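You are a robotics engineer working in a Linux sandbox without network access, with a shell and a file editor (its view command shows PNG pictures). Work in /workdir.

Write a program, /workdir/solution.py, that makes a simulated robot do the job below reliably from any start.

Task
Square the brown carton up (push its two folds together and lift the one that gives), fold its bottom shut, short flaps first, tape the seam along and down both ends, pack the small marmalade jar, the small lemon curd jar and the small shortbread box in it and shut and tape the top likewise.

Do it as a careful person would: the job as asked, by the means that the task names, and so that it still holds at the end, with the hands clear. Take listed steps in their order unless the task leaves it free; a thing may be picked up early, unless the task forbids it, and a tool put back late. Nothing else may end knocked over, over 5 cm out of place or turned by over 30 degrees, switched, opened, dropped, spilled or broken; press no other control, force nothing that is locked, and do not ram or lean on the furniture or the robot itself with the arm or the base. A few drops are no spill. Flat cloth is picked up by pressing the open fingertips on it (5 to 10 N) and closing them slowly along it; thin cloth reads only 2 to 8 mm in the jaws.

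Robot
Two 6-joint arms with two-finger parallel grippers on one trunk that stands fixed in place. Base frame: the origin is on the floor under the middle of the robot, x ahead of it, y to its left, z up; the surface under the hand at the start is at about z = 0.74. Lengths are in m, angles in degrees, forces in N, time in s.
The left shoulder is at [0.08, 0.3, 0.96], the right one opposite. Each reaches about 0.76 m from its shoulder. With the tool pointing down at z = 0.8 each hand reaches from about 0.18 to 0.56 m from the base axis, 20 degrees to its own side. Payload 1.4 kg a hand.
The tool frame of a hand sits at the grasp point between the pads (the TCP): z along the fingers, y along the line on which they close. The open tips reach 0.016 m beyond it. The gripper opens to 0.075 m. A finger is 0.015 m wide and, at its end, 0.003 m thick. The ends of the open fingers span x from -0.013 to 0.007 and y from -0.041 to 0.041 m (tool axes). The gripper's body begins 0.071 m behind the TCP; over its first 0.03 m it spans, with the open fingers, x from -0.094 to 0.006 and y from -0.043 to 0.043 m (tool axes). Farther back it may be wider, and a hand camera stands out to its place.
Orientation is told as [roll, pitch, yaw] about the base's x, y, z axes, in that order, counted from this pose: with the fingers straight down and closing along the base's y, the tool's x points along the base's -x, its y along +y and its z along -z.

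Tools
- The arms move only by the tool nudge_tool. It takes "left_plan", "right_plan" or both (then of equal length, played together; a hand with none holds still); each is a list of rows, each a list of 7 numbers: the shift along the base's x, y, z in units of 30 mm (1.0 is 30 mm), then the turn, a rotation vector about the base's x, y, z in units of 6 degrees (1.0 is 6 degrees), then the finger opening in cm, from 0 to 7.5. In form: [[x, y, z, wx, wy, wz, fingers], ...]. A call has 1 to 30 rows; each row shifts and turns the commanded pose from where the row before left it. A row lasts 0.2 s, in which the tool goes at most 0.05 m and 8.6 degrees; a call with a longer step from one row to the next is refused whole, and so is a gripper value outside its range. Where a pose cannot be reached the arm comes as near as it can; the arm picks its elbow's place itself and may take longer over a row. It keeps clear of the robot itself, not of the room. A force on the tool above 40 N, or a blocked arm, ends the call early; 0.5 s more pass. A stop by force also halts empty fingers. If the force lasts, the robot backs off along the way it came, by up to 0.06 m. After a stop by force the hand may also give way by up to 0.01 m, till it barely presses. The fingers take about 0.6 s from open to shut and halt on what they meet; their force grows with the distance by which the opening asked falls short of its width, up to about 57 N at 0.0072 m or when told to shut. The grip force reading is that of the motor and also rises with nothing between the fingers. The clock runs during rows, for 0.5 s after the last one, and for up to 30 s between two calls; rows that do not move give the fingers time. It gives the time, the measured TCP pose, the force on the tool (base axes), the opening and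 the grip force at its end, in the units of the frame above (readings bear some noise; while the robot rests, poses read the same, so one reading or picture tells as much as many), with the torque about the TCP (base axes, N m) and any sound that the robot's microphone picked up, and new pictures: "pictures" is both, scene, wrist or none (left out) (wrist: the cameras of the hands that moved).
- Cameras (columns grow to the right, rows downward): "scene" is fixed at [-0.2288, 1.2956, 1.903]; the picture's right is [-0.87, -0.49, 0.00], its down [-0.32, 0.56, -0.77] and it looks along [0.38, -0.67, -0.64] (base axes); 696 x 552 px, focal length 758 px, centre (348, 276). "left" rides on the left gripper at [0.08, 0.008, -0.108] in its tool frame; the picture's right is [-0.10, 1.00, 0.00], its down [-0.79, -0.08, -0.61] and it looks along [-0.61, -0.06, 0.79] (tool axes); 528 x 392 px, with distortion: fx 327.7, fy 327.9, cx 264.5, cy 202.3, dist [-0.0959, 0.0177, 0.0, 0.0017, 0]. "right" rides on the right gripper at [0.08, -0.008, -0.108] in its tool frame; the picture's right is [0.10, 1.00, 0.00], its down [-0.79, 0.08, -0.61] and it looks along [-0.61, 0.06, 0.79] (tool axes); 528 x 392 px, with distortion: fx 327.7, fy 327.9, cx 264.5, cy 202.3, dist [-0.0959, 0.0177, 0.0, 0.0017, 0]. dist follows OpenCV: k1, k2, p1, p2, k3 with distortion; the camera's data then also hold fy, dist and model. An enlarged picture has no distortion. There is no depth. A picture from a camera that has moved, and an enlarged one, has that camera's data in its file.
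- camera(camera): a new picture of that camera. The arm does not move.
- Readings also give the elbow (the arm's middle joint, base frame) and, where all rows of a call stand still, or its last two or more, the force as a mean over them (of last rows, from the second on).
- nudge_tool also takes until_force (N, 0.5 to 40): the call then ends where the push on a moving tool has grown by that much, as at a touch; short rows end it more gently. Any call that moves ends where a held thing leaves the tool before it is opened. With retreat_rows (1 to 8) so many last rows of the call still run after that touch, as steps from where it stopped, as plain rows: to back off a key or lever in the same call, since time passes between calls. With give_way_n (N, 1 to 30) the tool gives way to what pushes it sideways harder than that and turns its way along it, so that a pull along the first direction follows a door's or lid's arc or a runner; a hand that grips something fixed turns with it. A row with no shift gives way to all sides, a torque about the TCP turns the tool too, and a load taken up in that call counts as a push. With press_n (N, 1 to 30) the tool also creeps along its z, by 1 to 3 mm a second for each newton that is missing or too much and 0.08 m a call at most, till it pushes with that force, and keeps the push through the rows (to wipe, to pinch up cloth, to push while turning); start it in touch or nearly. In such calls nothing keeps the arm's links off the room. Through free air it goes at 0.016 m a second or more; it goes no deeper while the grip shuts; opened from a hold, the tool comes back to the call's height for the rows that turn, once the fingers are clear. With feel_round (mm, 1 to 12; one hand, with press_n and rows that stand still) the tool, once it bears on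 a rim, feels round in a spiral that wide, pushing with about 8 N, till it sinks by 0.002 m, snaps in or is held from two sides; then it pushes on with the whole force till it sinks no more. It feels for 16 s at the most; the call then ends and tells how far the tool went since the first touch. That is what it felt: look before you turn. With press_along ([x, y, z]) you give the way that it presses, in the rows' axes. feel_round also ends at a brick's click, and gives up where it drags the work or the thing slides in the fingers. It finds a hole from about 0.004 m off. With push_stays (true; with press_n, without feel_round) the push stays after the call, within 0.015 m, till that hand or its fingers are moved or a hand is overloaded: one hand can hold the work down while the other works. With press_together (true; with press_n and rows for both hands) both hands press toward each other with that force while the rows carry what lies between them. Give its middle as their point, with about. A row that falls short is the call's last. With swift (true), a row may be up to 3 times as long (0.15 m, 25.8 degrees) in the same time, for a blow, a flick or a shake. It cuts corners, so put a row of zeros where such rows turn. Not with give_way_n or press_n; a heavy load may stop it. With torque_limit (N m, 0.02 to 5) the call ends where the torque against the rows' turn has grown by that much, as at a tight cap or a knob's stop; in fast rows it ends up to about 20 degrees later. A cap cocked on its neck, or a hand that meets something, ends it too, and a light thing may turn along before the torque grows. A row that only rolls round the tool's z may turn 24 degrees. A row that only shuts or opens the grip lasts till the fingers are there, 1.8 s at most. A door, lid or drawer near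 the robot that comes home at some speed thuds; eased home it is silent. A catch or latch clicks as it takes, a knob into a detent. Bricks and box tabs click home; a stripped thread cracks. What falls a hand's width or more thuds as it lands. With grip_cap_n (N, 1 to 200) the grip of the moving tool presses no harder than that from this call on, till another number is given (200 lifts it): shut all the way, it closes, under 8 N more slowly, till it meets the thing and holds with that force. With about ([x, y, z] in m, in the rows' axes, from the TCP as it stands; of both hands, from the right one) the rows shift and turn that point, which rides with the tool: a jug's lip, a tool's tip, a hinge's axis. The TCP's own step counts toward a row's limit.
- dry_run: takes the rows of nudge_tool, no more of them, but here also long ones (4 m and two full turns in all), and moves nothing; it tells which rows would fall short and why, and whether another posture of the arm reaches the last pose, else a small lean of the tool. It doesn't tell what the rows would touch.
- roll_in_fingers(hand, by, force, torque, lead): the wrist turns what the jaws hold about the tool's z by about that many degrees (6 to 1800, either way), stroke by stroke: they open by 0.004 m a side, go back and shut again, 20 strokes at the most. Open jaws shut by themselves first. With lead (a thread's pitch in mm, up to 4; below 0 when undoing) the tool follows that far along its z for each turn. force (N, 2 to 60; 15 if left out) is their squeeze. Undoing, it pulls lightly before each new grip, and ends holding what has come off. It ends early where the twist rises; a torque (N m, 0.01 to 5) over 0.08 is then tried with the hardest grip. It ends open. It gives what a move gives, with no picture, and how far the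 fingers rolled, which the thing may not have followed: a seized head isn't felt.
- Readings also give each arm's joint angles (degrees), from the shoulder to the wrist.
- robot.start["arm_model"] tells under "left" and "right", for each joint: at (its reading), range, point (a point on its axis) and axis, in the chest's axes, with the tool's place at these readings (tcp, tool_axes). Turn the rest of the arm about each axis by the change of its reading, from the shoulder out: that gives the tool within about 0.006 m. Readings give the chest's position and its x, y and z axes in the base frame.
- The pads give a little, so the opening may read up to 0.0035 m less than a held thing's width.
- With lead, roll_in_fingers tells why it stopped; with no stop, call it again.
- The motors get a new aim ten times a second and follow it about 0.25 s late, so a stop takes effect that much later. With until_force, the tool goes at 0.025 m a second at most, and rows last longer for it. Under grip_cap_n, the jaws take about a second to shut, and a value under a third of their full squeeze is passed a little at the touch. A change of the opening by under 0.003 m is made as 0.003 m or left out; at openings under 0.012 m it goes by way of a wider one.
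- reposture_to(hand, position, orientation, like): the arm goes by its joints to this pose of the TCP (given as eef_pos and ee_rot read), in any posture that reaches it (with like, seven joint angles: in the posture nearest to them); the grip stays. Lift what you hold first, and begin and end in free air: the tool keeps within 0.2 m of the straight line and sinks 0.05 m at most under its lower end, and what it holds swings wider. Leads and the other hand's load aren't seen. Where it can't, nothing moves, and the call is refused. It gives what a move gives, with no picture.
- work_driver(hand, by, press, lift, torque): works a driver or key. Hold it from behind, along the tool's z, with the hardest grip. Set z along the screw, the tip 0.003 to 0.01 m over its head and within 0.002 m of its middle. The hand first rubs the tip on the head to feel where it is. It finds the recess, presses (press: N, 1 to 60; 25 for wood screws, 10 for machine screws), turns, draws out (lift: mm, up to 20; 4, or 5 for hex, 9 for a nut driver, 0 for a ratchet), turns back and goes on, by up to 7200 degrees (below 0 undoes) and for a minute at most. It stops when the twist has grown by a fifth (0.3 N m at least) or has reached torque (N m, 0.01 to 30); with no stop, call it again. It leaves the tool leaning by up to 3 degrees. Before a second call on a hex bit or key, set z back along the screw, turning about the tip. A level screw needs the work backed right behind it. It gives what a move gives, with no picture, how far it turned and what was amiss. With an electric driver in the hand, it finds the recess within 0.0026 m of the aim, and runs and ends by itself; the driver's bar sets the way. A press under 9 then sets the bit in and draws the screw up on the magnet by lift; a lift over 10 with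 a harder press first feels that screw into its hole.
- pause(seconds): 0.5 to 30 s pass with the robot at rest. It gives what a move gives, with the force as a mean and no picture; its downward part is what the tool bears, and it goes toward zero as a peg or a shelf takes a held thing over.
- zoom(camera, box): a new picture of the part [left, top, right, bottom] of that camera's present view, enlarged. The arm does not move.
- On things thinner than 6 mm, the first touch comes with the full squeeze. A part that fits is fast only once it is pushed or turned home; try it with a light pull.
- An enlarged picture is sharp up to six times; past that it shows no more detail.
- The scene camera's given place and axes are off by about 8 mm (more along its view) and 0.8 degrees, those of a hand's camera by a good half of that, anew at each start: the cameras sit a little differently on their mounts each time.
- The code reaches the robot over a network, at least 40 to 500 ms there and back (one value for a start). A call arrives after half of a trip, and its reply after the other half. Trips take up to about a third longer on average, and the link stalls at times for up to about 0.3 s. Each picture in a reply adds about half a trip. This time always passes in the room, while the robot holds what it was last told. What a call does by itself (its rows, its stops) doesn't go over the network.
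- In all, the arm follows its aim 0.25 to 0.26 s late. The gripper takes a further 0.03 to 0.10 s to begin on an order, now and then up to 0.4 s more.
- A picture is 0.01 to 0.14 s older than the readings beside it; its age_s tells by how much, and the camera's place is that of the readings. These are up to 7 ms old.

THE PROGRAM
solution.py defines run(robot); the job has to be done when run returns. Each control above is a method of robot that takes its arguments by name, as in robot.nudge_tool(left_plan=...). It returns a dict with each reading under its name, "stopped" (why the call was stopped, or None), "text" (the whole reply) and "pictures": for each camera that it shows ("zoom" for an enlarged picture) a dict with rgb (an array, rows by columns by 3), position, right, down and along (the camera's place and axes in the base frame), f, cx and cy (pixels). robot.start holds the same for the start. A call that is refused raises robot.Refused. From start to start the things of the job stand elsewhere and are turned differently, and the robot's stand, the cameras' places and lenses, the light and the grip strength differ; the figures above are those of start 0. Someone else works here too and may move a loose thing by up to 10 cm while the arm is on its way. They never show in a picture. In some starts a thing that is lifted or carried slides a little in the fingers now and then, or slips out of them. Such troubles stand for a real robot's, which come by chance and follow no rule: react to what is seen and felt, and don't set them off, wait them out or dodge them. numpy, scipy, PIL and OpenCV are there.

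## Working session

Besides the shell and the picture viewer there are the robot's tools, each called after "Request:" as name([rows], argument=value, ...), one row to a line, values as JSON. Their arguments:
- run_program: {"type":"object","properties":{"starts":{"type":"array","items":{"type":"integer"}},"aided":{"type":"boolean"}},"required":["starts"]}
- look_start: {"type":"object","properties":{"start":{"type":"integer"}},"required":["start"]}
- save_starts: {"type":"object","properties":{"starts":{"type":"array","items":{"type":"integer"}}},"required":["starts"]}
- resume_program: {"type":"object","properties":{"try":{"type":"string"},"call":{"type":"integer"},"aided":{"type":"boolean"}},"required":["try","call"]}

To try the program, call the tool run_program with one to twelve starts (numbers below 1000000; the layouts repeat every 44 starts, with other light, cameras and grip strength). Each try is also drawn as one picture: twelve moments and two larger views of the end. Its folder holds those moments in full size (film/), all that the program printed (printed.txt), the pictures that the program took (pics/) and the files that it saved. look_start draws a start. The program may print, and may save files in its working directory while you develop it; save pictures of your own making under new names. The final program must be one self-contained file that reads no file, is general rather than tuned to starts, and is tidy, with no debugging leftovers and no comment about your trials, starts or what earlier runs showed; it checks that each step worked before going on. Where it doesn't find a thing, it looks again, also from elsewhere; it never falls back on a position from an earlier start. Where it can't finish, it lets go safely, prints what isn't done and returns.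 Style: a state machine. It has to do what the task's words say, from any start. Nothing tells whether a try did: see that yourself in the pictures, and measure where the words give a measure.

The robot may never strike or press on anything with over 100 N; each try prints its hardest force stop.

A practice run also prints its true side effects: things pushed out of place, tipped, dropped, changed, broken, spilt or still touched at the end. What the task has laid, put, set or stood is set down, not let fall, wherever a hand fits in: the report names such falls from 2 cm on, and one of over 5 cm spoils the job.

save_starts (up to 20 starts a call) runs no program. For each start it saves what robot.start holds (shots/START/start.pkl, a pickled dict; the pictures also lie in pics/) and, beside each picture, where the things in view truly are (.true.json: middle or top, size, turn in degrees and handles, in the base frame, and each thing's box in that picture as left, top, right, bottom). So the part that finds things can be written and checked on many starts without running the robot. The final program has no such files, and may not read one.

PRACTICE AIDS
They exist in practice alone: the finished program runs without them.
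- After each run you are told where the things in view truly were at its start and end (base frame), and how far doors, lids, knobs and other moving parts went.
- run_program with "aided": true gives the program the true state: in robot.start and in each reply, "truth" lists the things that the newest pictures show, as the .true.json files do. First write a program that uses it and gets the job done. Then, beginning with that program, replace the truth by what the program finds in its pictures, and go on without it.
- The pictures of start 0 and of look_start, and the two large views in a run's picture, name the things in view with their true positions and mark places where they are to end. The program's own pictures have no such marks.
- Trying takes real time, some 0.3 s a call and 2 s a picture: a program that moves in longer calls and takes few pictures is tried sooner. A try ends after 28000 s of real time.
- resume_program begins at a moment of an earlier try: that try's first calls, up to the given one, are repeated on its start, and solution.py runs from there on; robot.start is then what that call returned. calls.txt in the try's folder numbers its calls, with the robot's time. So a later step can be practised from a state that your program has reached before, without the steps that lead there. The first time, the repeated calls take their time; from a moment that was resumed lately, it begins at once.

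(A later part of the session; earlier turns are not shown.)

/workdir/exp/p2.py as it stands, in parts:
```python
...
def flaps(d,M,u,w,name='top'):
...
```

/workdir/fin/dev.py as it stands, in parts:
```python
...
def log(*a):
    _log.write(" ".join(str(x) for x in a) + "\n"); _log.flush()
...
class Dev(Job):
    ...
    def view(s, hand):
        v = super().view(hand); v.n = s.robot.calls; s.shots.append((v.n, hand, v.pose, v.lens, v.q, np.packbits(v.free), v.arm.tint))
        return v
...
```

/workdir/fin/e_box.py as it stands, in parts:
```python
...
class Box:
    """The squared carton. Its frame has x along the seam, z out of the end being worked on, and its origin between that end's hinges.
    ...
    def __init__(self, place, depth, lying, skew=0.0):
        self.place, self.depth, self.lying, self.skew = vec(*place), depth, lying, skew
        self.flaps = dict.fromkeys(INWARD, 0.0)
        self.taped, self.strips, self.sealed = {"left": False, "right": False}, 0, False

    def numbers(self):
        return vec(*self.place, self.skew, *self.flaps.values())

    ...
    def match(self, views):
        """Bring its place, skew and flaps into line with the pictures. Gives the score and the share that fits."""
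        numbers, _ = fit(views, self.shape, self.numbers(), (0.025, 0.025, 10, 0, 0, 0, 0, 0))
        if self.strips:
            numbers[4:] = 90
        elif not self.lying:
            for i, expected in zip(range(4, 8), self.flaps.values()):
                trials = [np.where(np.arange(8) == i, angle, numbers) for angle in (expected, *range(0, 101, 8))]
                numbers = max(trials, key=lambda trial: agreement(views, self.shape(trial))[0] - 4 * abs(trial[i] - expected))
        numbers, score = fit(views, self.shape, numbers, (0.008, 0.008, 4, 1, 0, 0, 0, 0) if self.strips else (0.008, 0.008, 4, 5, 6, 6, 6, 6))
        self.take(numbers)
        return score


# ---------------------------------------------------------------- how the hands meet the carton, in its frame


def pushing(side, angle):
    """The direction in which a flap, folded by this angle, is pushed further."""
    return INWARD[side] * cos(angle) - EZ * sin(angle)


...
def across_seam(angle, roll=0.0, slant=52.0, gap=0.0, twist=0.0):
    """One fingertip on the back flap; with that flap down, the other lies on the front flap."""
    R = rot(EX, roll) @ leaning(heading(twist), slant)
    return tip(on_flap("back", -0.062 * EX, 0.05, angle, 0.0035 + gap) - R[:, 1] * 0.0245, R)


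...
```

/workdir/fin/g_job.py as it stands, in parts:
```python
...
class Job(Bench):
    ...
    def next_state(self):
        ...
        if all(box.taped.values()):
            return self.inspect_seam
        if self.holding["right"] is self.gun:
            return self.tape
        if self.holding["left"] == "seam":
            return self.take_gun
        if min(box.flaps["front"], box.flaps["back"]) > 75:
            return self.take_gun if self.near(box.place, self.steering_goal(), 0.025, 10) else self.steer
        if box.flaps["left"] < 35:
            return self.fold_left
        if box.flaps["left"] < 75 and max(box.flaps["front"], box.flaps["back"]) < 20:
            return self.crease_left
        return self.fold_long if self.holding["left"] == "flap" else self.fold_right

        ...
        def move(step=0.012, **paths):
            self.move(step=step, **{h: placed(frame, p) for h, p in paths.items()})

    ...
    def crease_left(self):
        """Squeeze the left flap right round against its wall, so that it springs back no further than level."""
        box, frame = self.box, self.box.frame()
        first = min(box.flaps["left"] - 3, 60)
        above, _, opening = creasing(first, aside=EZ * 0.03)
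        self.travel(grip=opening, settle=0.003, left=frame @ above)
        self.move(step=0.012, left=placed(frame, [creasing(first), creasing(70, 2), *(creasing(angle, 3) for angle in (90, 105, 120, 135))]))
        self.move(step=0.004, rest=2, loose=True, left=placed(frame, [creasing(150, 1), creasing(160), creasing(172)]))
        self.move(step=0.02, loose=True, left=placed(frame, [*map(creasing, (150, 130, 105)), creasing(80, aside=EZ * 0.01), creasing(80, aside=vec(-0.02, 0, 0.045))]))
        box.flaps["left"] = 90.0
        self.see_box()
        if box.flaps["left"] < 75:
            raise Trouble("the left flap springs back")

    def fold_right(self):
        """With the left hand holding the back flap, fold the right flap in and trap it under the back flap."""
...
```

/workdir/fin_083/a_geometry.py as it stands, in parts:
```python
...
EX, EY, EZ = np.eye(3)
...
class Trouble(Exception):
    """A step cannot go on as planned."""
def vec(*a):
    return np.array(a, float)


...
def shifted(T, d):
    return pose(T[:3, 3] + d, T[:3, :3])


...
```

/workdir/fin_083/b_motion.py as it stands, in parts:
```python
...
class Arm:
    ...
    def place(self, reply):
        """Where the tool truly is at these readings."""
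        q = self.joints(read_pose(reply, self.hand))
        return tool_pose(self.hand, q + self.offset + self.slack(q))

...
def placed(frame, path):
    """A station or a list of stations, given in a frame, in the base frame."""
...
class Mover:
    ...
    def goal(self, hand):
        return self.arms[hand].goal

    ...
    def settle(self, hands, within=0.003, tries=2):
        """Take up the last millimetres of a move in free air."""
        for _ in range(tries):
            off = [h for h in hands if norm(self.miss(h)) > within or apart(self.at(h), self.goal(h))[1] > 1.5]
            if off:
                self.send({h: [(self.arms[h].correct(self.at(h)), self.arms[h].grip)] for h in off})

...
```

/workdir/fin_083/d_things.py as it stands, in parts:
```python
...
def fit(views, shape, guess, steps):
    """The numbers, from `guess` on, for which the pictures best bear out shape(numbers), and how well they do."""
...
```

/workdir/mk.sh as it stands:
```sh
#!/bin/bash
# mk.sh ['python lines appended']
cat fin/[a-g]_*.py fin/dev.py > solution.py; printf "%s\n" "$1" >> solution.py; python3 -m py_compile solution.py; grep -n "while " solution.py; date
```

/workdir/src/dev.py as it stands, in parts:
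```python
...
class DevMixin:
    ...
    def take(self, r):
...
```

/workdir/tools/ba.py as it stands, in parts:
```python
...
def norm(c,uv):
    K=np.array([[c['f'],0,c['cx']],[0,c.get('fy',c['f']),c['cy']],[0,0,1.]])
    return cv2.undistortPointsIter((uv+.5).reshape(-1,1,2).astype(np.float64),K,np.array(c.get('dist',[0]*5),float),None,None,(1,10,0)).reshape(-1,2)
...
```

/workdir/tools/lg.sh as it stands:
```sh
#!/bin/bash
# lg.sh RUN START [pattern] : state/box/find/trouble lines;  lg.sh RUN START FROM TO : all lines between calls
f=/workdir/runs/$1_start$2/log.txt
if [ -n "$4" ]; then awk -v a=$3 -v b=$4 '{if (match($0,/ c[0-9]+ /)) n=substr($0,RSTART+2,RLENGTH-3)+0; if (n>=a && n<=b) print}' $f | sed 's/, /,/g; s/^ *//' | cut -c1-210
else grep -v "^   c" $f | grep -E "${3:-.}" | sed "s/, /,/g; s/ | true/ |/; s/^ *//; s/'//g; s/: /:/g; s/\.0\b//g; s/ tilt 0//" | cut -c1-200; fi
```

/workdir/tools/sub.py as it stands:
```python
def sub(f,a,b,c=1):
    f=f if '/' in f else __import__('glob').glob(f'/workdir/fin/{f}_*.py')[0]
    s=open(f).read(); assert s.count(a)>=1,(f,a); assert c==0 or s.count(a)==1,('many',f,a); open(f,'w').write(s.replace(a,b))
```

```bash
cd /workdir && sed -n '/    def stand_up/,/    def pinch/p' fin/g_job.py; sed -n '/    def take_stock/,/    def gun_is_ready/p' fin/g_job.py | head -40; sed -n '/    def steer/,$p' fin/g_job.py
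```

```text
    def stand_up(self):
        """Take the lying carton by its upper flap and stand it on the table, that end up."""
        box = self.box
        along, slant, tilts = ((0.045, 42, ((28, 0.02, 22), (26, 0, 20), (17, 0, 13), (8, 0, 6), (0, 0, 0))) if box.depth == TALL else
                               (0.03, 25, ((52, 0.012, 42), (40, 0.008, 30), (36, 0, 27), (24, 0, 18), (12, 0, 9), (0, 0, 0))))
        frame = box.back_frame()

        def reaching(cramp, off=vec(0.01, -0.005, 0.048)):
            return frame @ shifted(pinching(along, 0.045, slant, -22 - 8 * cramp), off - EY * (0.003 + 0.004 * cramp))

        cramp = self.cramp(lambda amount: [("right", reaching(amount))])
        T = reaching(cramp, 0 * EZ)
        self.travel(grip=6, settle=0.003, right=reaching(cramp))
        self.move(step=0.015, right=T)
        self.pinch("right")
        box.lying, box.place = False, self.folding_place()
        goal = box.frame()
        edge = apply(goal, (0, -SHORT, -box.depth))
        path = [shifted(turned(goal, edge, goal[:3, 0], tilt), EZ * height) @ pinching(along, 0.045, slant, own - tilt) for tilt, height, own in tilts]
        lifted = [shifted(T, EZ * 0.03)] + [pose(T[:3, 3] + EZ * 0.1, frame[:3, :3] @ pinching(along, 0, slant, -48)[:3, :3])] * (box.depth == TALL)
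        self.move(step=0.02, right=lifted + path[:-4])
        self.move(step=0.012, right=path[-4:])
        self.settle(["right"], 0.003, 1)
        if box.depth == TALL:
            self.plant()
        else:
            self.move(right=(self.goal("right"), -EZ * 4))
            self.unpinch("right")
        self.see_box()

    # Folding the flaps

    def pinch(self, hand):
    def take_stock(self):
        """See afresh how the carton lies."""
        self.unsure = False
        if self.box is not None and self.box.lying and self.box.depth == TALL:
            views = self.look(self.box.middle(), HANDS)
            T, share = self.flat.refine(views, self.flat.pose)
            if share > 0.6 and agreement(views, [(apply(T, self.flat.parts[0][0]), "card")])[0] > self.box.match(views)[0]:
                self.flat.pose, self.box = T, None
                raise Trouble("the carton is still flat")
        if self.box is not None:
            self.see_box()

    def find_slipped(self):
        """Find what has slipped from the fingers. What left them over the open carton and is nowhere on the table lies in the carton."""
        thing = self.slipped[0]
        try:
            self.find(thing, self.look(thing.pose[:3, 3], [thing.hand], (50,)), [thing.hand])
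        except Trouble:
            if thing is self.gun or self.box is None or norm(thing.pose[:2, 3] - self.box.place[:2]) > 0.12:
                raise
            self.packed.append(thing)
        self.slipped.remove(thing)

    def let_go(self, hands=HANDS):
        """Set down what the hands carry, open them and take them clear."""
        self.unsure = self.box is not None
        for hand in hands[::-1]:
            for action in (self.put_by, self.put_by, self.withdraw, self.rise, self.withdraw):
                try:
                    action(hand)
                except (Trouble, self.robot.Refused):
                    continue
                if action == self.withdraw:
                    break

    def put_by(self, hand):
        thing = self.holding[hand]
        if isinstance(thing, Thing):
            if self.still_held(thing):
                self.rise(hand)
    def steering_goal(self):
        return vec(min(0.38, self.spot - 0.11), 0.0, -92) if self.box.sealed else self.taping_place()

    def work_zone(self):
        """The part of the table that the carton and the hands need."""
        x = self.folding_place()[0]
        blocks = [block(on_table(x, 0), (-0.3, -0.26, -0.1), (0.18, 0.31, 0.3))]
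        if self.box is None:
            now, goal = self.flat_place(), self.squaring_place()
            for share in np.linspace(0, 1, 9):
                blocks.append(block(on_table(*(now + share * wrap(goal - now))), (-0.2, -0.14, -0.1), (0.2, 0.14, 0.3)))
        return blocks

    def in_the_way(self, thing):
        return (distance_to(self.work_zone(), apply(thing.pose, thing.balls[:, :3])) - thing.balls[:, 3]).min() < 0

    def gun_is_home(self):
        return self.gun_home is None or (apart(self.gun.pose, self.gun_home)[0] < 0.035 and apart(self.gun.pose, self.gun_home)[1] < 20)

    # Getting ready

    def survey(self):
        """Look the table over, calibrate the arms by the pictures, and find everything."""
        views = self.survey_views(vec(0.01, -0.01, 0.012) * self.setbacks["survey"])
        calibrate(self.arms, views)
        for arm in self.arms.values():
            arm.goal = arm.place(self.last)
            arm.q = arm.joints(arm.goal)
        self.find_table(views)
        for thing in (self.flat, self.leaflet, self.gun, *self.items):
            if not self.search(thing, views):
                raise Trouble(f"the {thing.name} is not seen")
        self.orient_flat(views)
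        self.travel(**REST)
        self.spot, self.leaflet_home = self.free_reach(), self.leaflet.pose

    def free_reach(self):
        """How far ahead the middle of the table is free."""
        foot = apply(self.leaflet.pose, [(0, y, 0) for y in np.linspace(-0.21, 0.21, 22)])
        return (foot[:, 0] + 1.5 * np.maximum(np.abs(foot[:, 1] + 0.02) - 0.12, 0)).min()

    def leaflet_shift(self):
        return apply(inv(self.leaflet_home), self.leaflet.pose[:3, 3])[0]

    def push_leaflet(self):
        """Slide the leaflet back by its foot, not so far as to put it out of its place."""
        frame, blocks = self.leaflet.pose, self.obstacles(self.leaflet)
        way = min(MOST_LEAFLET_SHIFT - self.leaflet_shift(), LEAST_ROOM + 0.02 - self.spot)

        def finger(hand, side, ahead, height=0.024):
            return frame @ tip(vec(ahead + 0.008, side * SIDE[hand], height), leaning(heading(-20 * SIDE[hand]), 38))

        sides = {h: max((0.12, 0.15, 0.09, 0.18), key=lambda side: min(0.02, self.room(h, finger(h, side, -0.015), blocks, 0))) for h in HANDS}
        self.travel(grip=0, settle=0.003, **{h: finger(h, sides[h], -0.015) for h in HANDS})
        self.move(step=0.006, **{h: finger(h, sides[h], way) for h in HANDS})
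        self.move(**{h: finger(h, sides[h], way - 0.03, 0.05) for h in HANDS})
        self.leaflet.pose = shifted(frame, frame[:3, 0] * way)
        self.spot = self.free_reach()
        self.find(self.leaflet, self.look(self.leaflet.pose[:3, 3], HANDS), HANDS)
        self.spot = self.free_reach()
        if apply(inv(frame), self.leaflet.pose[:3, 3])[0] < way / 3:
            raise Trouble("the leaflet does not slide")

    def plan_item(self, thing, blocks, must_be_handy=False):
        """Move an item well clear of the blocks and the other things, if possible to where it can be taken with the fingers upright."""
        def cost(T):
            reach = norm((T[:3, 3] - shoulder(thing.hand)) * LEVEL)
            return apart(T, thing.pose)[0] + 5 * max(0, reach - 0.45) + 0.05 * (T[:3, 0] @ outward(thing.hand, T[:3, 3]))

        def places():
            return self.free_places(thing, blocks + grown(self.obstacles(thing)[:-2], 0.025), range(0, 360, 30), cost)

        grips, rolls = [item_grip(thing, pitch) for pitch in range(-20, 51, 10)], (0, 12, -12, 24, -24) if thing.period > 90 else (0,)
        return self.plan_shift(thing, grips, places, self.packing_grip(thing) if must_be_handy else None, rolls)

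    def plan_gun(self, grips, next_grip, blocks):
        """Move the gun clear of the blocks to where it can be taken with the next grip, and as near as can be to the hand's own side."""
        def cost(T):
            return apart(T, on_table(0.36, -0.42))[0] + abs(T[1, 0]) / 20 + (0.1 * abs(T[:3, 0] @ outward("right", T[:3, 3])) if regrip else 0)

        def places():
            return self.free_places(self.gun, blocks + grown(self.obstacles(self.gun)[:-2], 0.015), range(0, 360, 10), cost)

        regrip = next_grip is not grips[0]
        return self.plan_shift(self.gun, grips, places, next_grip)

    def gun_is_ready(self):
        return self.gun_home is not None and not self.in_the_way(self.gun) and self.takes(self.gun, [TAPING_GRIP])

    def make_room(self):
        """Move one thing out of the work's way. The gun changes its grip as it goes: for that it has to lie sideways to the arm."""
        def plans():
            if not self.gun_is_ready():
                yield self.plan_gun([TAPING_GRIP], TAPING_GRIP, zone)
                yield self.plan_gun(CARRYING_GRIPS, TAPING_GRIP, zone)
                yield not self.takes(self.gun, [TAPING_GRIP]) and self.plan_gun(CARRYING_GRIPS, TAPING_GRIP, [])
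            for thing in sorted(filter(self.in_the_way, self.items), key=lambda t: t.pose[0, 3]):
                yield self.plan_item(thing, zone)
            for blocks in (zone, []):
                yield self.plan_item(self.items[0], blocks + grown(self.items[0].blocks() + self.gun.blocks(), 0.04))

        zone = self.work_zone()
        self.shift(plans())

    def lift(self, thing, *way):
        super().lift(thing, *way)
        if thing is self.gun and self.gun_home is None:
            self.gun_home = thing.pose

    def drag_flat(self):
        """Slide the flat carton, under a fingertip of each hand, toward where it can be squared up."""
        self.see_flat()
        now, goal, blocks = self.flat_place(), self.squaring_place(), self.obstacles(self.flat)
        if any(map(self.in_the_way, self.items)):
            return
        turn = wrap(goal[2] - now[2])
        if abs(turn) > 50:
            goal, turn = vec(min(0.37, self.spot - 0.225), 0, 0), math.copysign(min(60, abs(turn) - 20), turn)
        shares = np.linspace(0, 1, 3 + int(abs(turn) / 12))
        paths = {}
        for hand in HANDS:
            s = SIDE[hand]
            tips = [vec(*(now + t * (goal - now))[:2], TABLE + 0.011) + s * 0.092 * heading(90 + (t - 0.5) * turn) for t in shares]
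            options = [[tip(p, leaning(heading(-s * bearing), slant)) for p in tips] for bearing in (50, 70, 90, 110) for slant in (25, 35)]
            paths[hand] = max(options, key=lambda path: min(min(self.room(hand, T, blocks, 0), joint_margin(hand, T) / 400) for T in path))

        def sliding(path):
            return [(B, 2.4 * unit(B[:3, 3] - A[:3, 3] + 1e-6) - EZ * 8) for A, B in zip(path, path[1:])] + [(path[-1], -EZ * 8)]

        self.travel(grip=0, **{h: shifted(p[0], EZ * 0.03) for h, p in paths.items()})
        self.move(step=0.012, **{h: [p[0], (p[0], -EZ * 8)] for h, p in paths.items()})
        self.move(step=0.012, **{h: sliding(p) for h, p in paths.items()})
        self.move(**{h: [p[-1], shifted(p[-1], EZ * 0.04)] for h, p in paths.items()})
        self.flat.pose = on_table(*goal[:2], now[2] + turn)
        self.see_flat()

    # Squaring up

    def square_up(self):
        """Stop the left fold with one hand, push the right fold at it with the other, and lift the right fold as it gives."""
        self.see_flat()
        if not self.near(self.flat_place(), self.squaring_place(), 0.035, 9):
            return
        frame = self.flat.pose

        def move(step=0.012, **paths):
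            self.move(step=step, **{h: placed(frame, p) for h, p in paths.items()})

        def tip_at(hand):
            return tip_of(inv(frame) @ self.at(hand))

        stop, pusher = tip(vec(-0.182, 0, 0), aim(lean(EX, 48), -EY)), tip(vec(0.19, 0, 0), aim(lean(-EX, 35), -EY))
        self.travel(grip=0, settle=0.003, left=frame @ shifted(stop, EZ * 0.025), right=frame @ shifted(pusher, EZ * 0.025))
        move(0.008, left=shifted(stop, -EZ * 0.008), right=shifted(pusher, -EZ * 0.008))
        stop, pusher = shifted(stop, EZ * tip_at("left")[2]), shifted(pusher, EZ * (tip_at("right")[2] + 0.005))
        move(left=(stop, -EZ * 8), right=pusher)
        move(0.006, right=shifted(pusher, -EX * 0.036))
        pusher = shifted(pusher, EX * (tip_at("right")[0] - 0.184) - EZ * 0.002)
        self.move(grip=0.8, rest=3, right=frame @ pusher)
        move(right=(pusher, -EZ * 4))
        move(left=(stop, EX * 3 - EZ * 8), right=(shifted(pusher, -EX * 0.004), -EX * 9 - EZ * 2))
        pusher = shifted(pusher, EX * (tip_at("right")[0] - tip_of(pusher)[0] + 0.002))

        def raised(angle, along=0.0, down=0.0):
            fold = 0.14 * vec(cos(angle), 0, sin(angle))
            return shifted(pusher, fold - vec(0.14, 0, 0.005)), -unit(fold + 0.2 * EX) * along - EZ * down

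        move(left=(stop, EX * 21 - EZ * 8), right=(pusher, -EX * 25 - EZ * 2))
        move(0.006, right=raised(12, 25))
        move(0.008, left=[(stop, EX * push - EZ * 8) for push in (10, 6)], right=[raised(20, 14), raised(30, 9)])
        move(left=(stop, EX * 3 - EZ * 8), right=[raised(40, 7), *(raised(angle, 6) for angle in (50, 60, 70, 80)), raised(88, down=6)])
        move(0.03, left=[shifted(stop, vec(-0.02, 0, 0.02)), shifted(stop, vec(-0.1, 0, 0.13))])
        move(right=[raised(angle, down=6) for angle in (98, 105, 113, 120, 128, 135)])
        move(right=[raised(125, down=3), raised(115, down=2), raised(105), shifted(raised(95)[0], EZ * 0.005), shifted(raised(80)[0], EZ * 0.05)])
        self.box = Box((*apply(frame, (-0.057, -0.0455, 0))[:2], self.flat_place()[2]), TALL, True, 10)
        self.take_stock()

    def stand_up(self):
        """Take the lying carton by its upper flap and stand it on the table, that end up."""
        box = self.box
        along, slant, tilts = ((0.045, 42, ((28, 0.02, 22), (26, 0, 20), (17, 0, 13), (8, 0, 6), (0, 0, 0))) if box.depth == TALL else
                               (0.03, 25, ((52, 0.012, 42), (40, 0.008, 30), (36, 0, 27), (24, 0, 18), (12, 0, 9), (0, 0, 0))))
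        frame = box.back_frame()

        def reaching(cramp, off=vec(0.01, -0.005, 0.048)):
            return frame @ shifted(pinching(along, 0.045, slant, -22 - 8 * cramp), off - EY * (0.003 + 0.004 * cramp))

        cramp = self.cramp(lambda amount: [("right", reaching(amount))])
        T = reaching(cramp, 0 * EZ)
        self.travel(grip=6, settle=0.003, right=reaching(cramp))
        self.move(step=0.015, right=T)
        self.pinch("right")
        box.lying, box.place = False, self.folding_place()
        goal = box.frame()
        edge = apply(goal, (0, -SHORT, -box.depth))
        path = [shifted(turned(goal, edge, goal[:3, 0], tilt), EZ * height) @ pinching(along, 0.045, slant, own - tilt) for tilt, height, own in tilts]
        lifted = [shifted(T, EZ * 0.03)] + [pose(T[:3, 3] + EZ * 0.1, frame[:3, :3] @ pinching(along, 0, slant, -48)[:3, :3])] * (box.depth == TALL)
        self.move(step=0.02, right=lifted + path[:-4])
        self.move(step=0.012, right=path[-4:])
        self.settle(["right"], 0.003, 1)
        if box.depth == TALL:
            self.plant()
        else:
            self.move(right=(self.goal("right"), -EZ * 4))
            self.unpinch("right")
        self.see_box()
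< truncated lines 280-385 >
...aps["back"], box.flaps["right"] = self.taping_place(), 40.0, 88.0
        self.pinch_frame = box.frame()
        self.move(step=0.01, deg=3, left=placed(self.pinch_frame, [held(44, 2.5), held(44)]))
        self.see_box()
        if box.flaps["right"] < 60 or box.flaps["back"] < 20:
            raise Trouble("the right flap is not held down")

    def fold_front(self):
        """Push the front flap down against the left hand's hold. At first it may wedge on the edge of the right flap."""
        frame, hold = self.box.frame(), self.goal("left")
        across, first = frame[:3, 1], max(0.0, self.box.flaps["front"] - 8)

        def push(*stages):
            pushes = placed(frame, [on_front_flap(angle, force) for angle, force in stages])
            braces = [(-0.8 * across * (force @ across), (tip_of(T) - tip_of(hold)) * LEVEL) for T, force in pushes]
            self.move(step=0.012, left=[(hold, np.r_[force - EZ * 7, np.cross(lever, force)]) for force, lever in braces], right=pushes)

        self.travel(grip=0, settle=0.003, right=frame @ on_front_flap(first, gap=0.02)[0])
        if first < 25:
            push((first, 0), (first / 2 + 15, 3), (33, 5))
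            for force in (9, 13):
                if self.miss("right") @ across < -0.014:
                    push((33, force))
        push(*[(angle, np.interp(angle, (30, 75, 90), (5, 9, 12))) for angle in np.linspace(max(first, 45), 90, 4)])
        if abs(self.miss("right")[2]) > 0.014:
            raise Trouble("the front flap does not go down")

    def fold_long(self):
        """Fold the front flap down with the right hand, then the back flap with the left, which ends up holding both.

        The open tube springs a little out of square. A twist of the two fingertips, one on each flap, takes that out before it is taped.
        """
        box, frame = self.box, self.box.frame()
        across, twist = frame[:3, 1], -SQUARING_TWIST * (box.depth == TALL)
        self.fold_front()
        eased_off = self.pinch_frame @ pinching(-0.085, 0.05, 74, 25)
        self.move(step=0.012, left=(eased_off, -EZ))
        self.unpinch("left", 3)
        self.move(left=shifted(eased_off, -0.055 * eased_off[:3, 2]))
        box.flaps.update(front=90.0, back=25.0)
        self.travel(grip=4.6, left=frame @ shifted(across_seam(22, gap=0.015), EZ * 0.02))
        self.move(left=frame @ across_seam(22, gap=0.01))
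        self.settle(["left"], 0.003, 1)
        front = self.goal("right")
        left = [(across_seam(angle, -10), pushing("back", angle) * force) for angle, force in ((22, 0), (32, 2), (45, 5), (60, 7))]
        left += [(across_seam(75, -10, twist=twist / 2), pushing("back", 75) * 9), (across_seam(90, -8, twist=twist), vec(0, -2, -11))]
        left += [(across_seam(90, twist=twist), -EZ * 16)]
        self.move(step=0.012, left=placed(frame, left), right=[(front, -EZ * force) for force in (12, 12, 12, 12, 12, 9)])
        if abs(self.miss("left")[2]) > 0.014 or self.miss("left") @ across > 0.018:
            raise Trouble("the back flap does not go down")
        self.move(right=[front, shifted(front, EZ * 0.03), shifted(front, frame[:3, :3] @ vec(0.07, -0.03, 0.05))])
        self.move(deg=3, left=(frame @ across_seam(90, slant=42), -EZ * 15))
        box.flaps["back"], self.holding["left"] = 90.0, "seam"
        self.see_box()
        if min(box.flaps["front"], box.flaps["back"]) < 70:
            raise Trouble("the long flaps are not both down")

    # Taping

    def take_gun(self):
        """Pick the gun up and bring its roller near the carton's right end."""
        box, gun = self.box, self.gun
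        if not self.takes(gun, [TAPING_GRIP]):
            return self.make_room()
        self.lift(gun, *self.takes(gun, [TAPING_GRIP])[0])
        self.move(right=eased("right", shifted(self.goal("right"), EZ * 0.08)))
        if not self.holding["left"]:
            self.see_box()
            T = box.frame() @ tip(vec(-0.075, 0, 0.004), leaning(EX, 38))
            self.travel(grip=4.6, left=shifted(T, EZ * 0.025))
            self.move(step=0.01, left=[(T, -EZ * 2), (T, -EZ * 14)])
            self.holding["left"] = "seam"
        self.travel(right=box.frame() @ taping(-0.17, -0.03, 5)[0])
        self.check_held(gun)

    def tape(self):
        """Lay a strip up the right end and along the seam while the left hand holds the carton, and cut it beyond the left end."""
        box, gun = self.box, self.gun
        frame, hold, press = box.frame(), self.goal("left"), 10 + 2 * min(2, self.setbacks["tape"] + box.strips // 2)

        def roll(stations, braces=(), step=0.006, rest=0):
            holder = {"left": [(hold, frame[:3, 0] * force - EZ * 14) for force in braces]} if braces else {}
            self.move(step=step, rest=rest, right=placed(frame, stations), **holder)
            return apply(inv(frame) @ self.at("right") @ inv(TAPING_GRIP), ROLLER) * vec(-1, 1, 1) - EZ * 0.002

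        roll([taping(-0.14, -0.052, 5)], step=0.015)
        self.settle(["right"])
        self.heard = ""
        wall = roll([taping(-0.116, -0.052, 5), taping(-0.112, -0.052, 5, 7)], (0, 3.5), rest=1)[0]
        if not -0.135 < wall < -0.09:
            raise Trouble("the roller does not meet the carton's end")
        roll([taping(wall - 0.003, -0.01, 8, 7), taping(wall - 0.003, 0.012, 12, 4), taping(wall + 0.012, 0.028, 15, 1), taping(wall + 0.03, 0.028, 20)], (3.5, 2, 0))
        end_taped = "rip" in self.heard
        top = min(roll([taping(wall + 0.03, 0.012, 22), taping(wall + 0.03, 0.012, 22, 1, 6)])[2], 0.03)
        if min(top, roll([taping(wall + 0.035, top, 23, 1, press), taping(wall + 0.055, top, 30, 1, press)])[2]) < -0.01:
            raise Trouble("the roller is not on the carton's top")
        self.move(step=0.04, deg=8, left=[hold, *(shifted(hold, frame[:3, :3] @ way) for way in (vec(-0.03, 0, 0.02), vec(-0.16, 0, 0.06)))])
        self.holding["left"] = None
        self.travel(left=REST["left"])
        self.heard = ""
        roll([taping(wall + 0.11, top, 40, 0, press), taping(wall + 0.215, top, 45, 0, press), taping(wall + 0.235, top, 45), taping(wall + 0.255, top - 0.03, 45)], step=0.008)
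        seam_taped = "rip" in self.heard
        for slant in (25, 10, -5, -20):
            if "snap" not in self.heard:
                roll([taping(wall + 0.255, top - 0.03, slant)], step=0.03)
        box.taped["right"], box.strips = end_taped and seam_taped, box.strips + seam_taped
        if box.taped["right"] and not box.taped["left"]:
            box.swap_ends()
        self.unsure = not all(box.taped.values())
        roll([taping(0.165, 0, 15), taping(0.16, 0.07, 15), taping(-0.1, 0.09, 15)], step=0.04)
        self.set_down(gun, gun.pose)
        if not (end_taped and seam_taped):
            raise Trouble("the tape has not taken on the carton's " + ("top" if end_taped else "end"))

    def inspect_seam(self):
        """See that the strips cover the whole seam. If they do not, another one is laid."""
        box = self.box
        if box.bare_length(self.see_box()) > 0.02 and box.strips < MOST_STRIPS:
            box.taped["right"] = False
            raise Trouble("a part of the seam is bare")
        box.sealed = True

    def steer(self):
        """Turn and shift the shut carton by two opposite corners, as far toward its goal as one stroke goes."""
        box, goal = self.box, self.steering_goal()
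        if box.sealed and abs(wrap(goal[2] - box.place[2])) > 90:
            box.swap_ends()
        turn = (goal[2] - box.place[2] + 120) % 360 - 120
        way, options = math.copysign(1, turn), []
        for diagonal, bearing in ((-9.6, box.place[2] + 45), (9.6, box.place[2] - 45)):
            bearing = 90 + wrap(bearing - 90, 180)
            stroke = way * np.clip(47 - way * (bearing - 90), 0, abs(turn))
            options.append((abs(stroke) - 100 * (abs(bearing - 90) > 55) - abs(bearing - 90) / 99, diagonal, bearing, stroke))
        _, diagonal, bearing, stroke = max(options)
        tall = box.depth == TALL
        end = vec(*(goal[:2] if stroke == turn else (min(0.345 if tall else 0.37, self.spot - 0.145), 0)), box.place[2] + stroke)

        def stations(hand, share, gap, cramp, height=-0.038, force=0.0):
            at = bearing + share * stroke
            foot = vec(*(box.place + share * (end - box.place))[:2], TABLE)
            return shifted(round_corner(hand, at, diagonal, box.depth + height, gap, cramp), foot), -SIDE[hand] * force * heading(at + diagonal)

        force, shares = 2.5 if tall else 4.0, np.linspace(0, 1, 3 + int(abs(stroke) / 12))
        cramp = self.cramp(lambda amount: [(h, stations(h, share, 0.018, amount)[0]) for h in HANDS for share in (0, 1)])
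        self.travel(grip=6, **{h: stations(h, 0, 0.02, cramp, 0.02)[0] for h in HANDS})
        self.move(**{h: stations(h, 0, 0.016, cramp) for h in HANDS})
        self.move(step=0.01, rest=1, loose=True, **{h: [stations(h, 0, 0, cramp, force=push) for push in (0, force)] for h in HANDS})
        self.move(step=0.02, deg=7, loose=True, **{h: [stations(h, share, 0, cramp, force=force) for share in shares[1:]] for h in HANDS})
        self.move(step=0.02, loose=True, **{h: [stations(h, 1, 0.003, cramp), stations(h, 1, 0.016, cramp), stations(h, 1, 0.02, cramp, 0.02)] for h in HANDS})
        box.place = end
        self.see_box()

    def roll_over(self):
        """Clamp the carton between both hands and roll it away onto its back wall."""
        box = self.box
        end = vec(min(0.41, self.spot - 0.105), 0, box.place[2])

        def stations(hand, angle, cramp, gap=0.0, back=0.0, force=0.0):
            foot = on_table(*(box.place + (end - box.place) * angle / 90))
            return placed(foot, (on_end_corner(hand, angle, gap, back, cramp), SIDE[hand] * EX * force))

        cramp = self.cramp(lambda amount: [(h, stations(h, 0, amount, 0.016, 0.008)[0]) for h in HANDS])
        self.travel(grip=6, settle=0.004, **{h: stations(h, 0, cramp, 0.016, 0.008)[0] for h in HANDS})
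        self.move(step=0.01, rest=1, loose=True, **{h: [stations(h, 0, cramp, force=push) for push in (0, 8)] for h in HANDS})
        self.move(step=0.015, deg=5, loose=True, **{h: [stations(h, angle, cramp, force=8) for angle in (10, 22, 35, 45, 60, 75, 90)] for h in HANDS})
        self.move(step=0.02, deg=8, loose=True, **{h: [stations(h, 90, cramp, *off) for off in ((0.002, 0), (0.012, 0.012), (0.025, 0.05))] for h in HANDS})
        taped, self.box = box, Box((*apply(on_table(*end), -0.0125 * EY)[:2], end[2]), LOW, True)
        views = self.see_box()
        if taped.match(views)[0] > agreement(views, self.box.shape(self.box.numbers()))[0]:
            self.box = taped
            raise Trouble("the carton has not rolled over")

    # Packing

    def packing_grip(self, thing):
        return item_grip(thing, 0 if thing.period > 90 else 10)

    def pack(self):
        """Put the next item in, first fetching it nearer if it cannot be taken with the fingers upright."""
        box, thing = self.box, next(t for t in self.items if t not in self.packed)
        hand, grip = thing.hand, self.packing_grip(thing)
        ways = self.takes(thing, [grip])
        if not ways:
            return self.shift([self.plan_item(thing, [], True)])
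        self.lift(thing, *ways[0])
        self.see_box()
        places = placed(on_table(*box.place), packing_way(thing, len(self.packed) - 1))
        path = [eased(hand, T @ grip) for T in places]
        self.travel(settle=0.003, **{hand: path[0]})
        self.check_held(thing)
        self.move(step=0.015, **{hand: path[1:-1]})
        self.check_held(thing)
        self.move(step=0.008, loose=True, **{hand: path[-1]})
        if self.miss(hand)[2] > 0.015:
            self.move(step=0.015, **{hand: path[-2::-1]})
            raise Trouble(f"the {thing.name} does not reach the carton's bottom")
        self.release(thing, 6.1)
        self.packed.append(thing)
        above = eased(hand, shifted(path[0], box.frame()[:3, 1] * 0.04 * (hand == "left")))
        self.move(step=0.025, loose=True, **{hand: [shifted(path[-1], places[-1][:3, 2] * 0.04), path[1], path[0], (above, 0 * EZ, 7.5)]})
        self.see_box()

    # Ending

    def return_gun(self):
        """Put the gun back where it lay, changing the grip on the way, and see that it is there."""
        homes = [shifted(self.gun_home, vec(x, y, 0)) for y in (0, -0.012, 0.012, -0.024) for x in (0, -0.015, 0.015)]
        self.shift([self.plan_shift(self.gun, CARRYING_GRIPS, homes.copy) or self.plan_gun([TAPING_GRIP], CARRYING_GRIPS[0], [])])
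        self.find(self.gun, self.look(self.gun.pose[:3, 3], ["right"], (65, 55)), ["right"])

    def take_stock(self):
        """See afresh how the carton lies."""
        self.unsure = False
        if self.box is not None and self.box.lying and self.box.depth == TALL:
            views = self.look(self.box.middle(), HANDS)
            T, share = self.flat.refine(views, self.flat.pose)
            if share > 0.6 and agreement(views, [(apply(T, self.flat.parts[0][0]), "card")])[0] > self.box.match(views)[0]:
                self.flat.pose, self.box = T, None
                raise Trouble("the carton is still flat")
        if self.box is not None:
            self.see_box()

    def find_slipped(self):
        """Find what has slipped from the fingers. What left them over the open carton and is nowhere on the table lies in the carton."""
        thing = self.slipped[0]
        try:
            self.find(thing, self.look(thing.pose[:3, 3], [thing.hand], (50,)), [thing.hand])
        except Trouble:
            if thing is self.gun or self.box is None or norm(thing.pose[:2, 3] - self.box.place[:2]) > 0.12:
                raise
            self.packed.append(thing)
        self.slipped.remove(thing)

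    def let_go(self, hands=HANDS):
        """Set down what the hands carry, open them and take them clear."""
        self.unsure = self.box is not None
        for hand in hands[::-1]:
            for action in (self.put_by, self.put_by, self.withdraw, self.rise, self.withdraw):
                try:
                    action(hand)
                except (Trouble, self.robot.Refused):
                    continue
                if action == self.withdraw:
                    break

    def put_by(self, hand):
        thing = self.holding[hand]
        if isinstance(thing, Thing):
            if self.still_held(thing):
                self.rise(hand)
                return self.set_down(thing, thing.pose)
            thing.pose = on_table(*(self.at(hand) @ inv(self.grip_on))[:2, 3], azimuth(thing.pose[:3, 0]))
            self.slipped.append(thing)
            self.arms[hand].carry()
        if thing:
            self.unpinch(hand)

    def rise(self, hand):
        self.move(loose=True, **{hand: eased(hand, shifted(self.goal(hand), EZ * 0.07))})

    def withdraw(self, hand):
        self.travel(**{hand: REST[hand]})


def run(robot):
    Job(robot).run()
```

```bash
cd /workdir && cat > /tmp/e1.py <<'E'
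exec(open('/workdir/tools/sub.py').read())
sub('e','''self.taped, self.strips, self.sealed = {"left": False, "right": False}, 0, False''','''self.creased, self.taped, self.strips, self.sealed = False, {"left": False, "right": False}, 0, False''')
sub('e','''        self.take(numbers)
        return score
''','''        self.take(numbers)
        if self.creased:
            self.flaps["left"] = 90.0
        return score

    def touch_up(self, view):
        """Correct its place by a picture from a hand that is close to it."""
        numbers, (_, share) = fit([view], self.shape, self.numbers(), (0.008, 0.008, 2, 0, 0, 0, 0, 3))
        if share > 0.85 and norm(numbers[:2] - self.place[:2]) < 0.025 and abs(numbers[2] - self.place[2]) < 6:
            self.take(numbers)
''')
sub('g','''        if box.flaps["left"] < 35:
            return self.fold_left
        if box.flaps["left"] < 75 and max(box.flaps["front"], box.flaps["back"]) < 20:
            return self.crease_left
''','''        if not box.creased:
            return self.fold_left if box.flaps["left"] < 35 else self.crease_left
''')
sub('g','''            raise Trouble("the left flap springs back")
''','''            raise Trouble("the left flap springs back")
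        box.creased = True
''')
sub('g','''        self.settle(["left"], 0.003, 1)
        front = self.goal("right")
        left = [(across_seam(angle, -10), pushing("back", angle) * force) for angle, force in ((22, 0), (32, 2), (45, 5), (60, 7))]
        left += [(across_seam(75, -10, twist=twist / 2), pushing("back", 75) * 9), (across_seam(90, -8, twist=twist), vec(0, -2, -11))]
        left += [(across_seam(90, twist=twist), -EZ * 16)]
        self.move(step=0.012, left=placed(frame, left), right=[(front, -EZ * force) for force in (12, 12, 12, 12, 12, 9)])
''','''        self.settle(["left"], 0.003, 1)
        box.touch_up(self.view("left"))
        frame, front = box.frame(), self.goal("right")
        left = [(shifted(across_seam(angle, roll, twist=twist * max(0, angle - 60) / 30), -EY * sway), pushing("back", angle) * force)
                for angle, roll, sway, force in ((22, -10, 0, 0), (32, -10, 0.002, 2), (45, -10, 0.005, 5), (60, -10, 0.006, 7), (75, -10, 0.005, 9), (90, -8, 0.003, 11))]
        right = [(front, across * brace - EZ * force) for brace, force in ((0, 12), (0, 13), (2, 13), (2, 13), (1, 13), (0, 9))]
        self.move(step=0.012, left=placed(frame, left + [(across_seam(90, twist=twist), -EZ * 16)]), right=right)
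''')
E
python3 /tmp/e1.py; cat >> fin/dev.py <<'E'
_tu = Box.touch_up
def _touch_up(b, v):
    was = b.numbers(); _tu(b, v); log("  TOUCH", np.round((b.numbers() - was) * [1000, 1000, 1, 1, 1, 1, 1, 1]))
Box.touch_up = _touch_up
Box.creased = True
E
./mk.sh 'RESUME=("077_start14",338); UNTIL=lambda s,n: n=="steer" or s.before'
```

```text
885:    It is TALL while it stands on its unfolded top flaps and LOW once its bottom is shut. Lying, it has its back wall uppermost.
1767:        """Lay a strip up the right end and along the seam while the left hand holds the carton, and cut it beyond the left end."""
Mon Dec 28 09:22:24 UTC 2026
```

Request:
resume_program(try="077_start14", call=338, aided=true)

```text
start 14: the program ran to its end; ended at 585 s after 42 calls; force stops 0; side effects: none; picture: runs/087_start14/film.png
truly, at the start (base frame, m): brown carton middle [0.282, 0.063, 0.742], turned -118.0 degrees; small marmalade jar middle [0.257, 0.288, 0.771], turned 12.0 degrees; brown carton inside top [0.247, 0.082, 0.813], turned -118.0 degrees; small lemon curd jar middle [0.375, 0.282, 0.771], turned -25.0 degrees; small shortbread box middle [0.47, -0.231, 0.76], turned -174.0 degrees; brown carton back wall middle [0.216, -0.06, 0.751], turned to 178.0 degrees (shut 90.0, open 0.0); brown carton back top flap middle [0.287, -0.099, 0.751], turned to 0.0 degrees (shut 90.0, open 0.0); brown carton front top flap middle [0.354, 0.024, 0.742], turned to 0.0 degrees (shut 90.0, open 0.0); brown carton left wall middle [0.296, 0.089, 0.748], turned to 2.0 degrees (shut 90.0, open 0.0); brown carton back bottom flap middle [0.144, -0.022, 0.751], turned to 0.0 degrees (shut 90.0, open 0.0); brown carton left top flap middle [0.364,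 0.052, 0.748], turned to 0.0 degrees (shut 90.0, open 0.0); brown carton front bottom flap middle [0.21, 0.101, 0.742], turned to 0.0 degrees (shut 90.0, open 0.0); brown carton left bottom flap middle [0.228, 0.126, 0.748], turned to 0.0 degrees (shut 90.0, open 0.0); carton leaflet middle [0.61, 0.063, 0.873], turned -107.0 degrees; red tape gun middle [0.426, -0.386, 0.769], turned 9.0 degrees
truly, at the end (base frame, m): brown carton middle [0.292, -0.079, 0.856], turned -71.0 degrees; small marmalade jar middle [0.248, 0.359, 0.771], turned 103.0 degrees; brown carton inside top [0.36, -0.056, 0.896], turned -71.0 degrees; small lemon curd jar middle [0.377, 0.365, 0.771], turned -26.0 degrees; small shortbread box middle [0.494, -0.429, 0.76], turned -119.0 degrees; red tape gun middle [0.373, -0.423, 0.769], turned 69.0 degrees; brown carton right wall middle [0.394, -0.154, 0.856], turned to 88.2 degrees (shut 90.0, open 0.0); brown carton right bottom flap middle [0.383, -0.12, 0.899], turned to 88.2 degrees (shut 90.0, open 0.0); brown carton front bottom flap middle [0.318, -0.07, 0.925], turned to 50.5 degrees (shut 90.0, open 0.0); brown carton right top flap middle [0.394, -0.154, 0.779], turned to -0.2 degrees (shut 90.0, open 0.0); brown carton front top flap middle [0.292, -0.079, 0.775], turned to -0.1 degrees (shut 90.0, open 0.0); brown carton back bottom flap middle [0.403, -0.045, 0.924], turned to 52.5 degrees (shut 90.0, open 0.0); brown carton left wall middle [0.327, 0.038, 0.856], turned to 88.2 degrees (shut 90.0, open 0.0); brown carton left bottom flap middle [0.338, 0.004, 0.896], turned to 93.8 degrees (shut 90.0, open 0.0); brown carton back wall middle [0.429, -0.036, 0.856], turned to 91.8 degrees (shut 90.0, open 0.0); brown carton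 left top flap middle [0.327, 0.038, 0.779], turned to 0.0 degrees (shut 90.0, open 0.0)
truly, parts that move: brown carton back wall turns from 90 (shut) to 0 (open) degrees: 178 at the start, 91.8 to 178 on the way, 91.8 at the end; brown carton back top flap turns from 90 (shut) to 0 (open) degrees: 0 at the start, 0 to 7.6 on the way, 5.9 at the end; brown carton front top flap turns from 90 (shut) to 0 (open) degrees: 0 at the start, -0.6 to 4.2 on the way, -0.1 at the end; brown carton left wall turns from 90 (shut) to 0 (open) degrees: 2 at the start, 2 to 88.2 on the way, 88.2 at the end; brown carton back bottom flap turns from 90 (shut) to 0 (open) degrees: 0 at the start, 0 to 90.4 on the way, 52.5 at the end; brown carton left top flap turns from 90 (shut) to 0 (open) degrees: 0 at the start, 0 to 0 on the way, 0 at the end; brown carton front bottom flap turns from 90 (shut) to 0 (open) degrees: 0 at the start, 0 to 90.4 on the way, 50.5 at the end; brown carton left bottom flap turns from 90 (shut) to 0 (open) degrees: 0 at the start, 0 to 94 on the way, 93.8 at the end
tape: the tape has not taken on the carton's top
stopped in take_stock
```

```bash
cd /workdir; grep TOUCH runs/087_start14/log.txt; tools/lg.sh 087 14 338 390 | grep -E "push:|fold_long|BOX|tape:|TROUBLE" | cut -c1-200
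```

```text
  TOUCH [0. 0. 0. 0. 0. 0. 0. 0.]
== c338 t498 real1 fold_long
c341 t503 push:1705<fold_front:1713 L[-6,-2,-3] a1 f[2,-2,7] w3 R[9,5,-3] a2 f[3,1,14] w0 
c342 t505 fold_long:1726<<module>:74 L[-3,-3,-1] a1 f[0,-4,-6] w3 
c343 t505 unpinch:1594<fold_long:1727 L[-3,-3,-1] a1 f[1,-2,-3] w3 
c345 t508 fold_long:1728<<module>:74 L[5,0,8] a2 f[5,-3,0] w30 
c346 t510 travel:562<fold_long:1730 L[-3,-1,0] a1 f[-7,4,-4] w46 
c347 t511 fold_long:1731<<module>:74 L[0,2,-3] a1 f[2,2,4] w46 
c348 t512 settle:573<fold_long:1732 L[5,-4,6] a2 f[0,2,-3] w46 
c350 t515 fold_long:1738<<module>:74 L[8,6,-4] a3 f[5,-2,14] w46 R[10,7,-3] a3 f[1,1,9] w0 
c351 t518 fold_long:1741<<module>:74 R[2,0,-1] a1 f[1,2,-5] w0 
c352 t519 fold_long:1742<<module>:74 L[1,4,-5] a1 f[-3,5,12] w46 
BOX c354 exp[373,-51][-70,1,39,91,90,90] est[370,-53][-72,-1,90,91,93,93]  sc[0.96] 6s | true M[358,-57,856] yaw -71.0 tilt 90 wall 87.8 {'l': 93.9,'r': 90.0,'f': 90.3,'b': 90.3}
c363 t540 tape:1776<<module>:74 R[2,-3,3] a1 f[-2,-1,2] w22 
c364 t540 settle:573<tape:1777 R[0,1,0] a1 f[0,-2,0] w22 
c365 t543 tape:1779<<module>:74 R[0,-1,-3] a2 f[3,-7,0] w22 L[1,2,-4] a1 f[-2,5,13] w46 
c366 t548 tape:1782<<module>:74 R[-1,-1,1] a1 f[-4,-7,-9] w22 L[1,4,-5] a2 f[-1,3,12] w46  rip,rip 
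c367 t550 tape:1784<<module>:74 R[0,0,-8] a1 f[1,1,5] w22 
c368 t553 tape:1785<<module>:74 R[1,-1,0] a1 f[-2,-7,4] w22 
c369 t555 tape:1787<<module>:74 L[6,-1,9] a2 f[1,-2,-3] w46 
c370 t559 travel:562<tape:1789 L[0,0,2] a1 f[-6,-4,-5] w46 
c372 t567 tape:1791<<module>:74 R[-3,-6,8] a2 f[0,-13,-3] w22  snap 
c373 t571 tape:1800<<module>:74 R[1,-8,13] a3 f[4,4,1] w22 
c375 t578 set_down:1265<tape:1801 R[12,6,10] a4 f[0,-1,4] w22 
c378 t581 set_down:1267<tape:1801 R[7,1,-1] a2 f[1,0,-4] w74 
!! TROUBLE tape the tape has not taken on the carton's top ['tape:1803']
```

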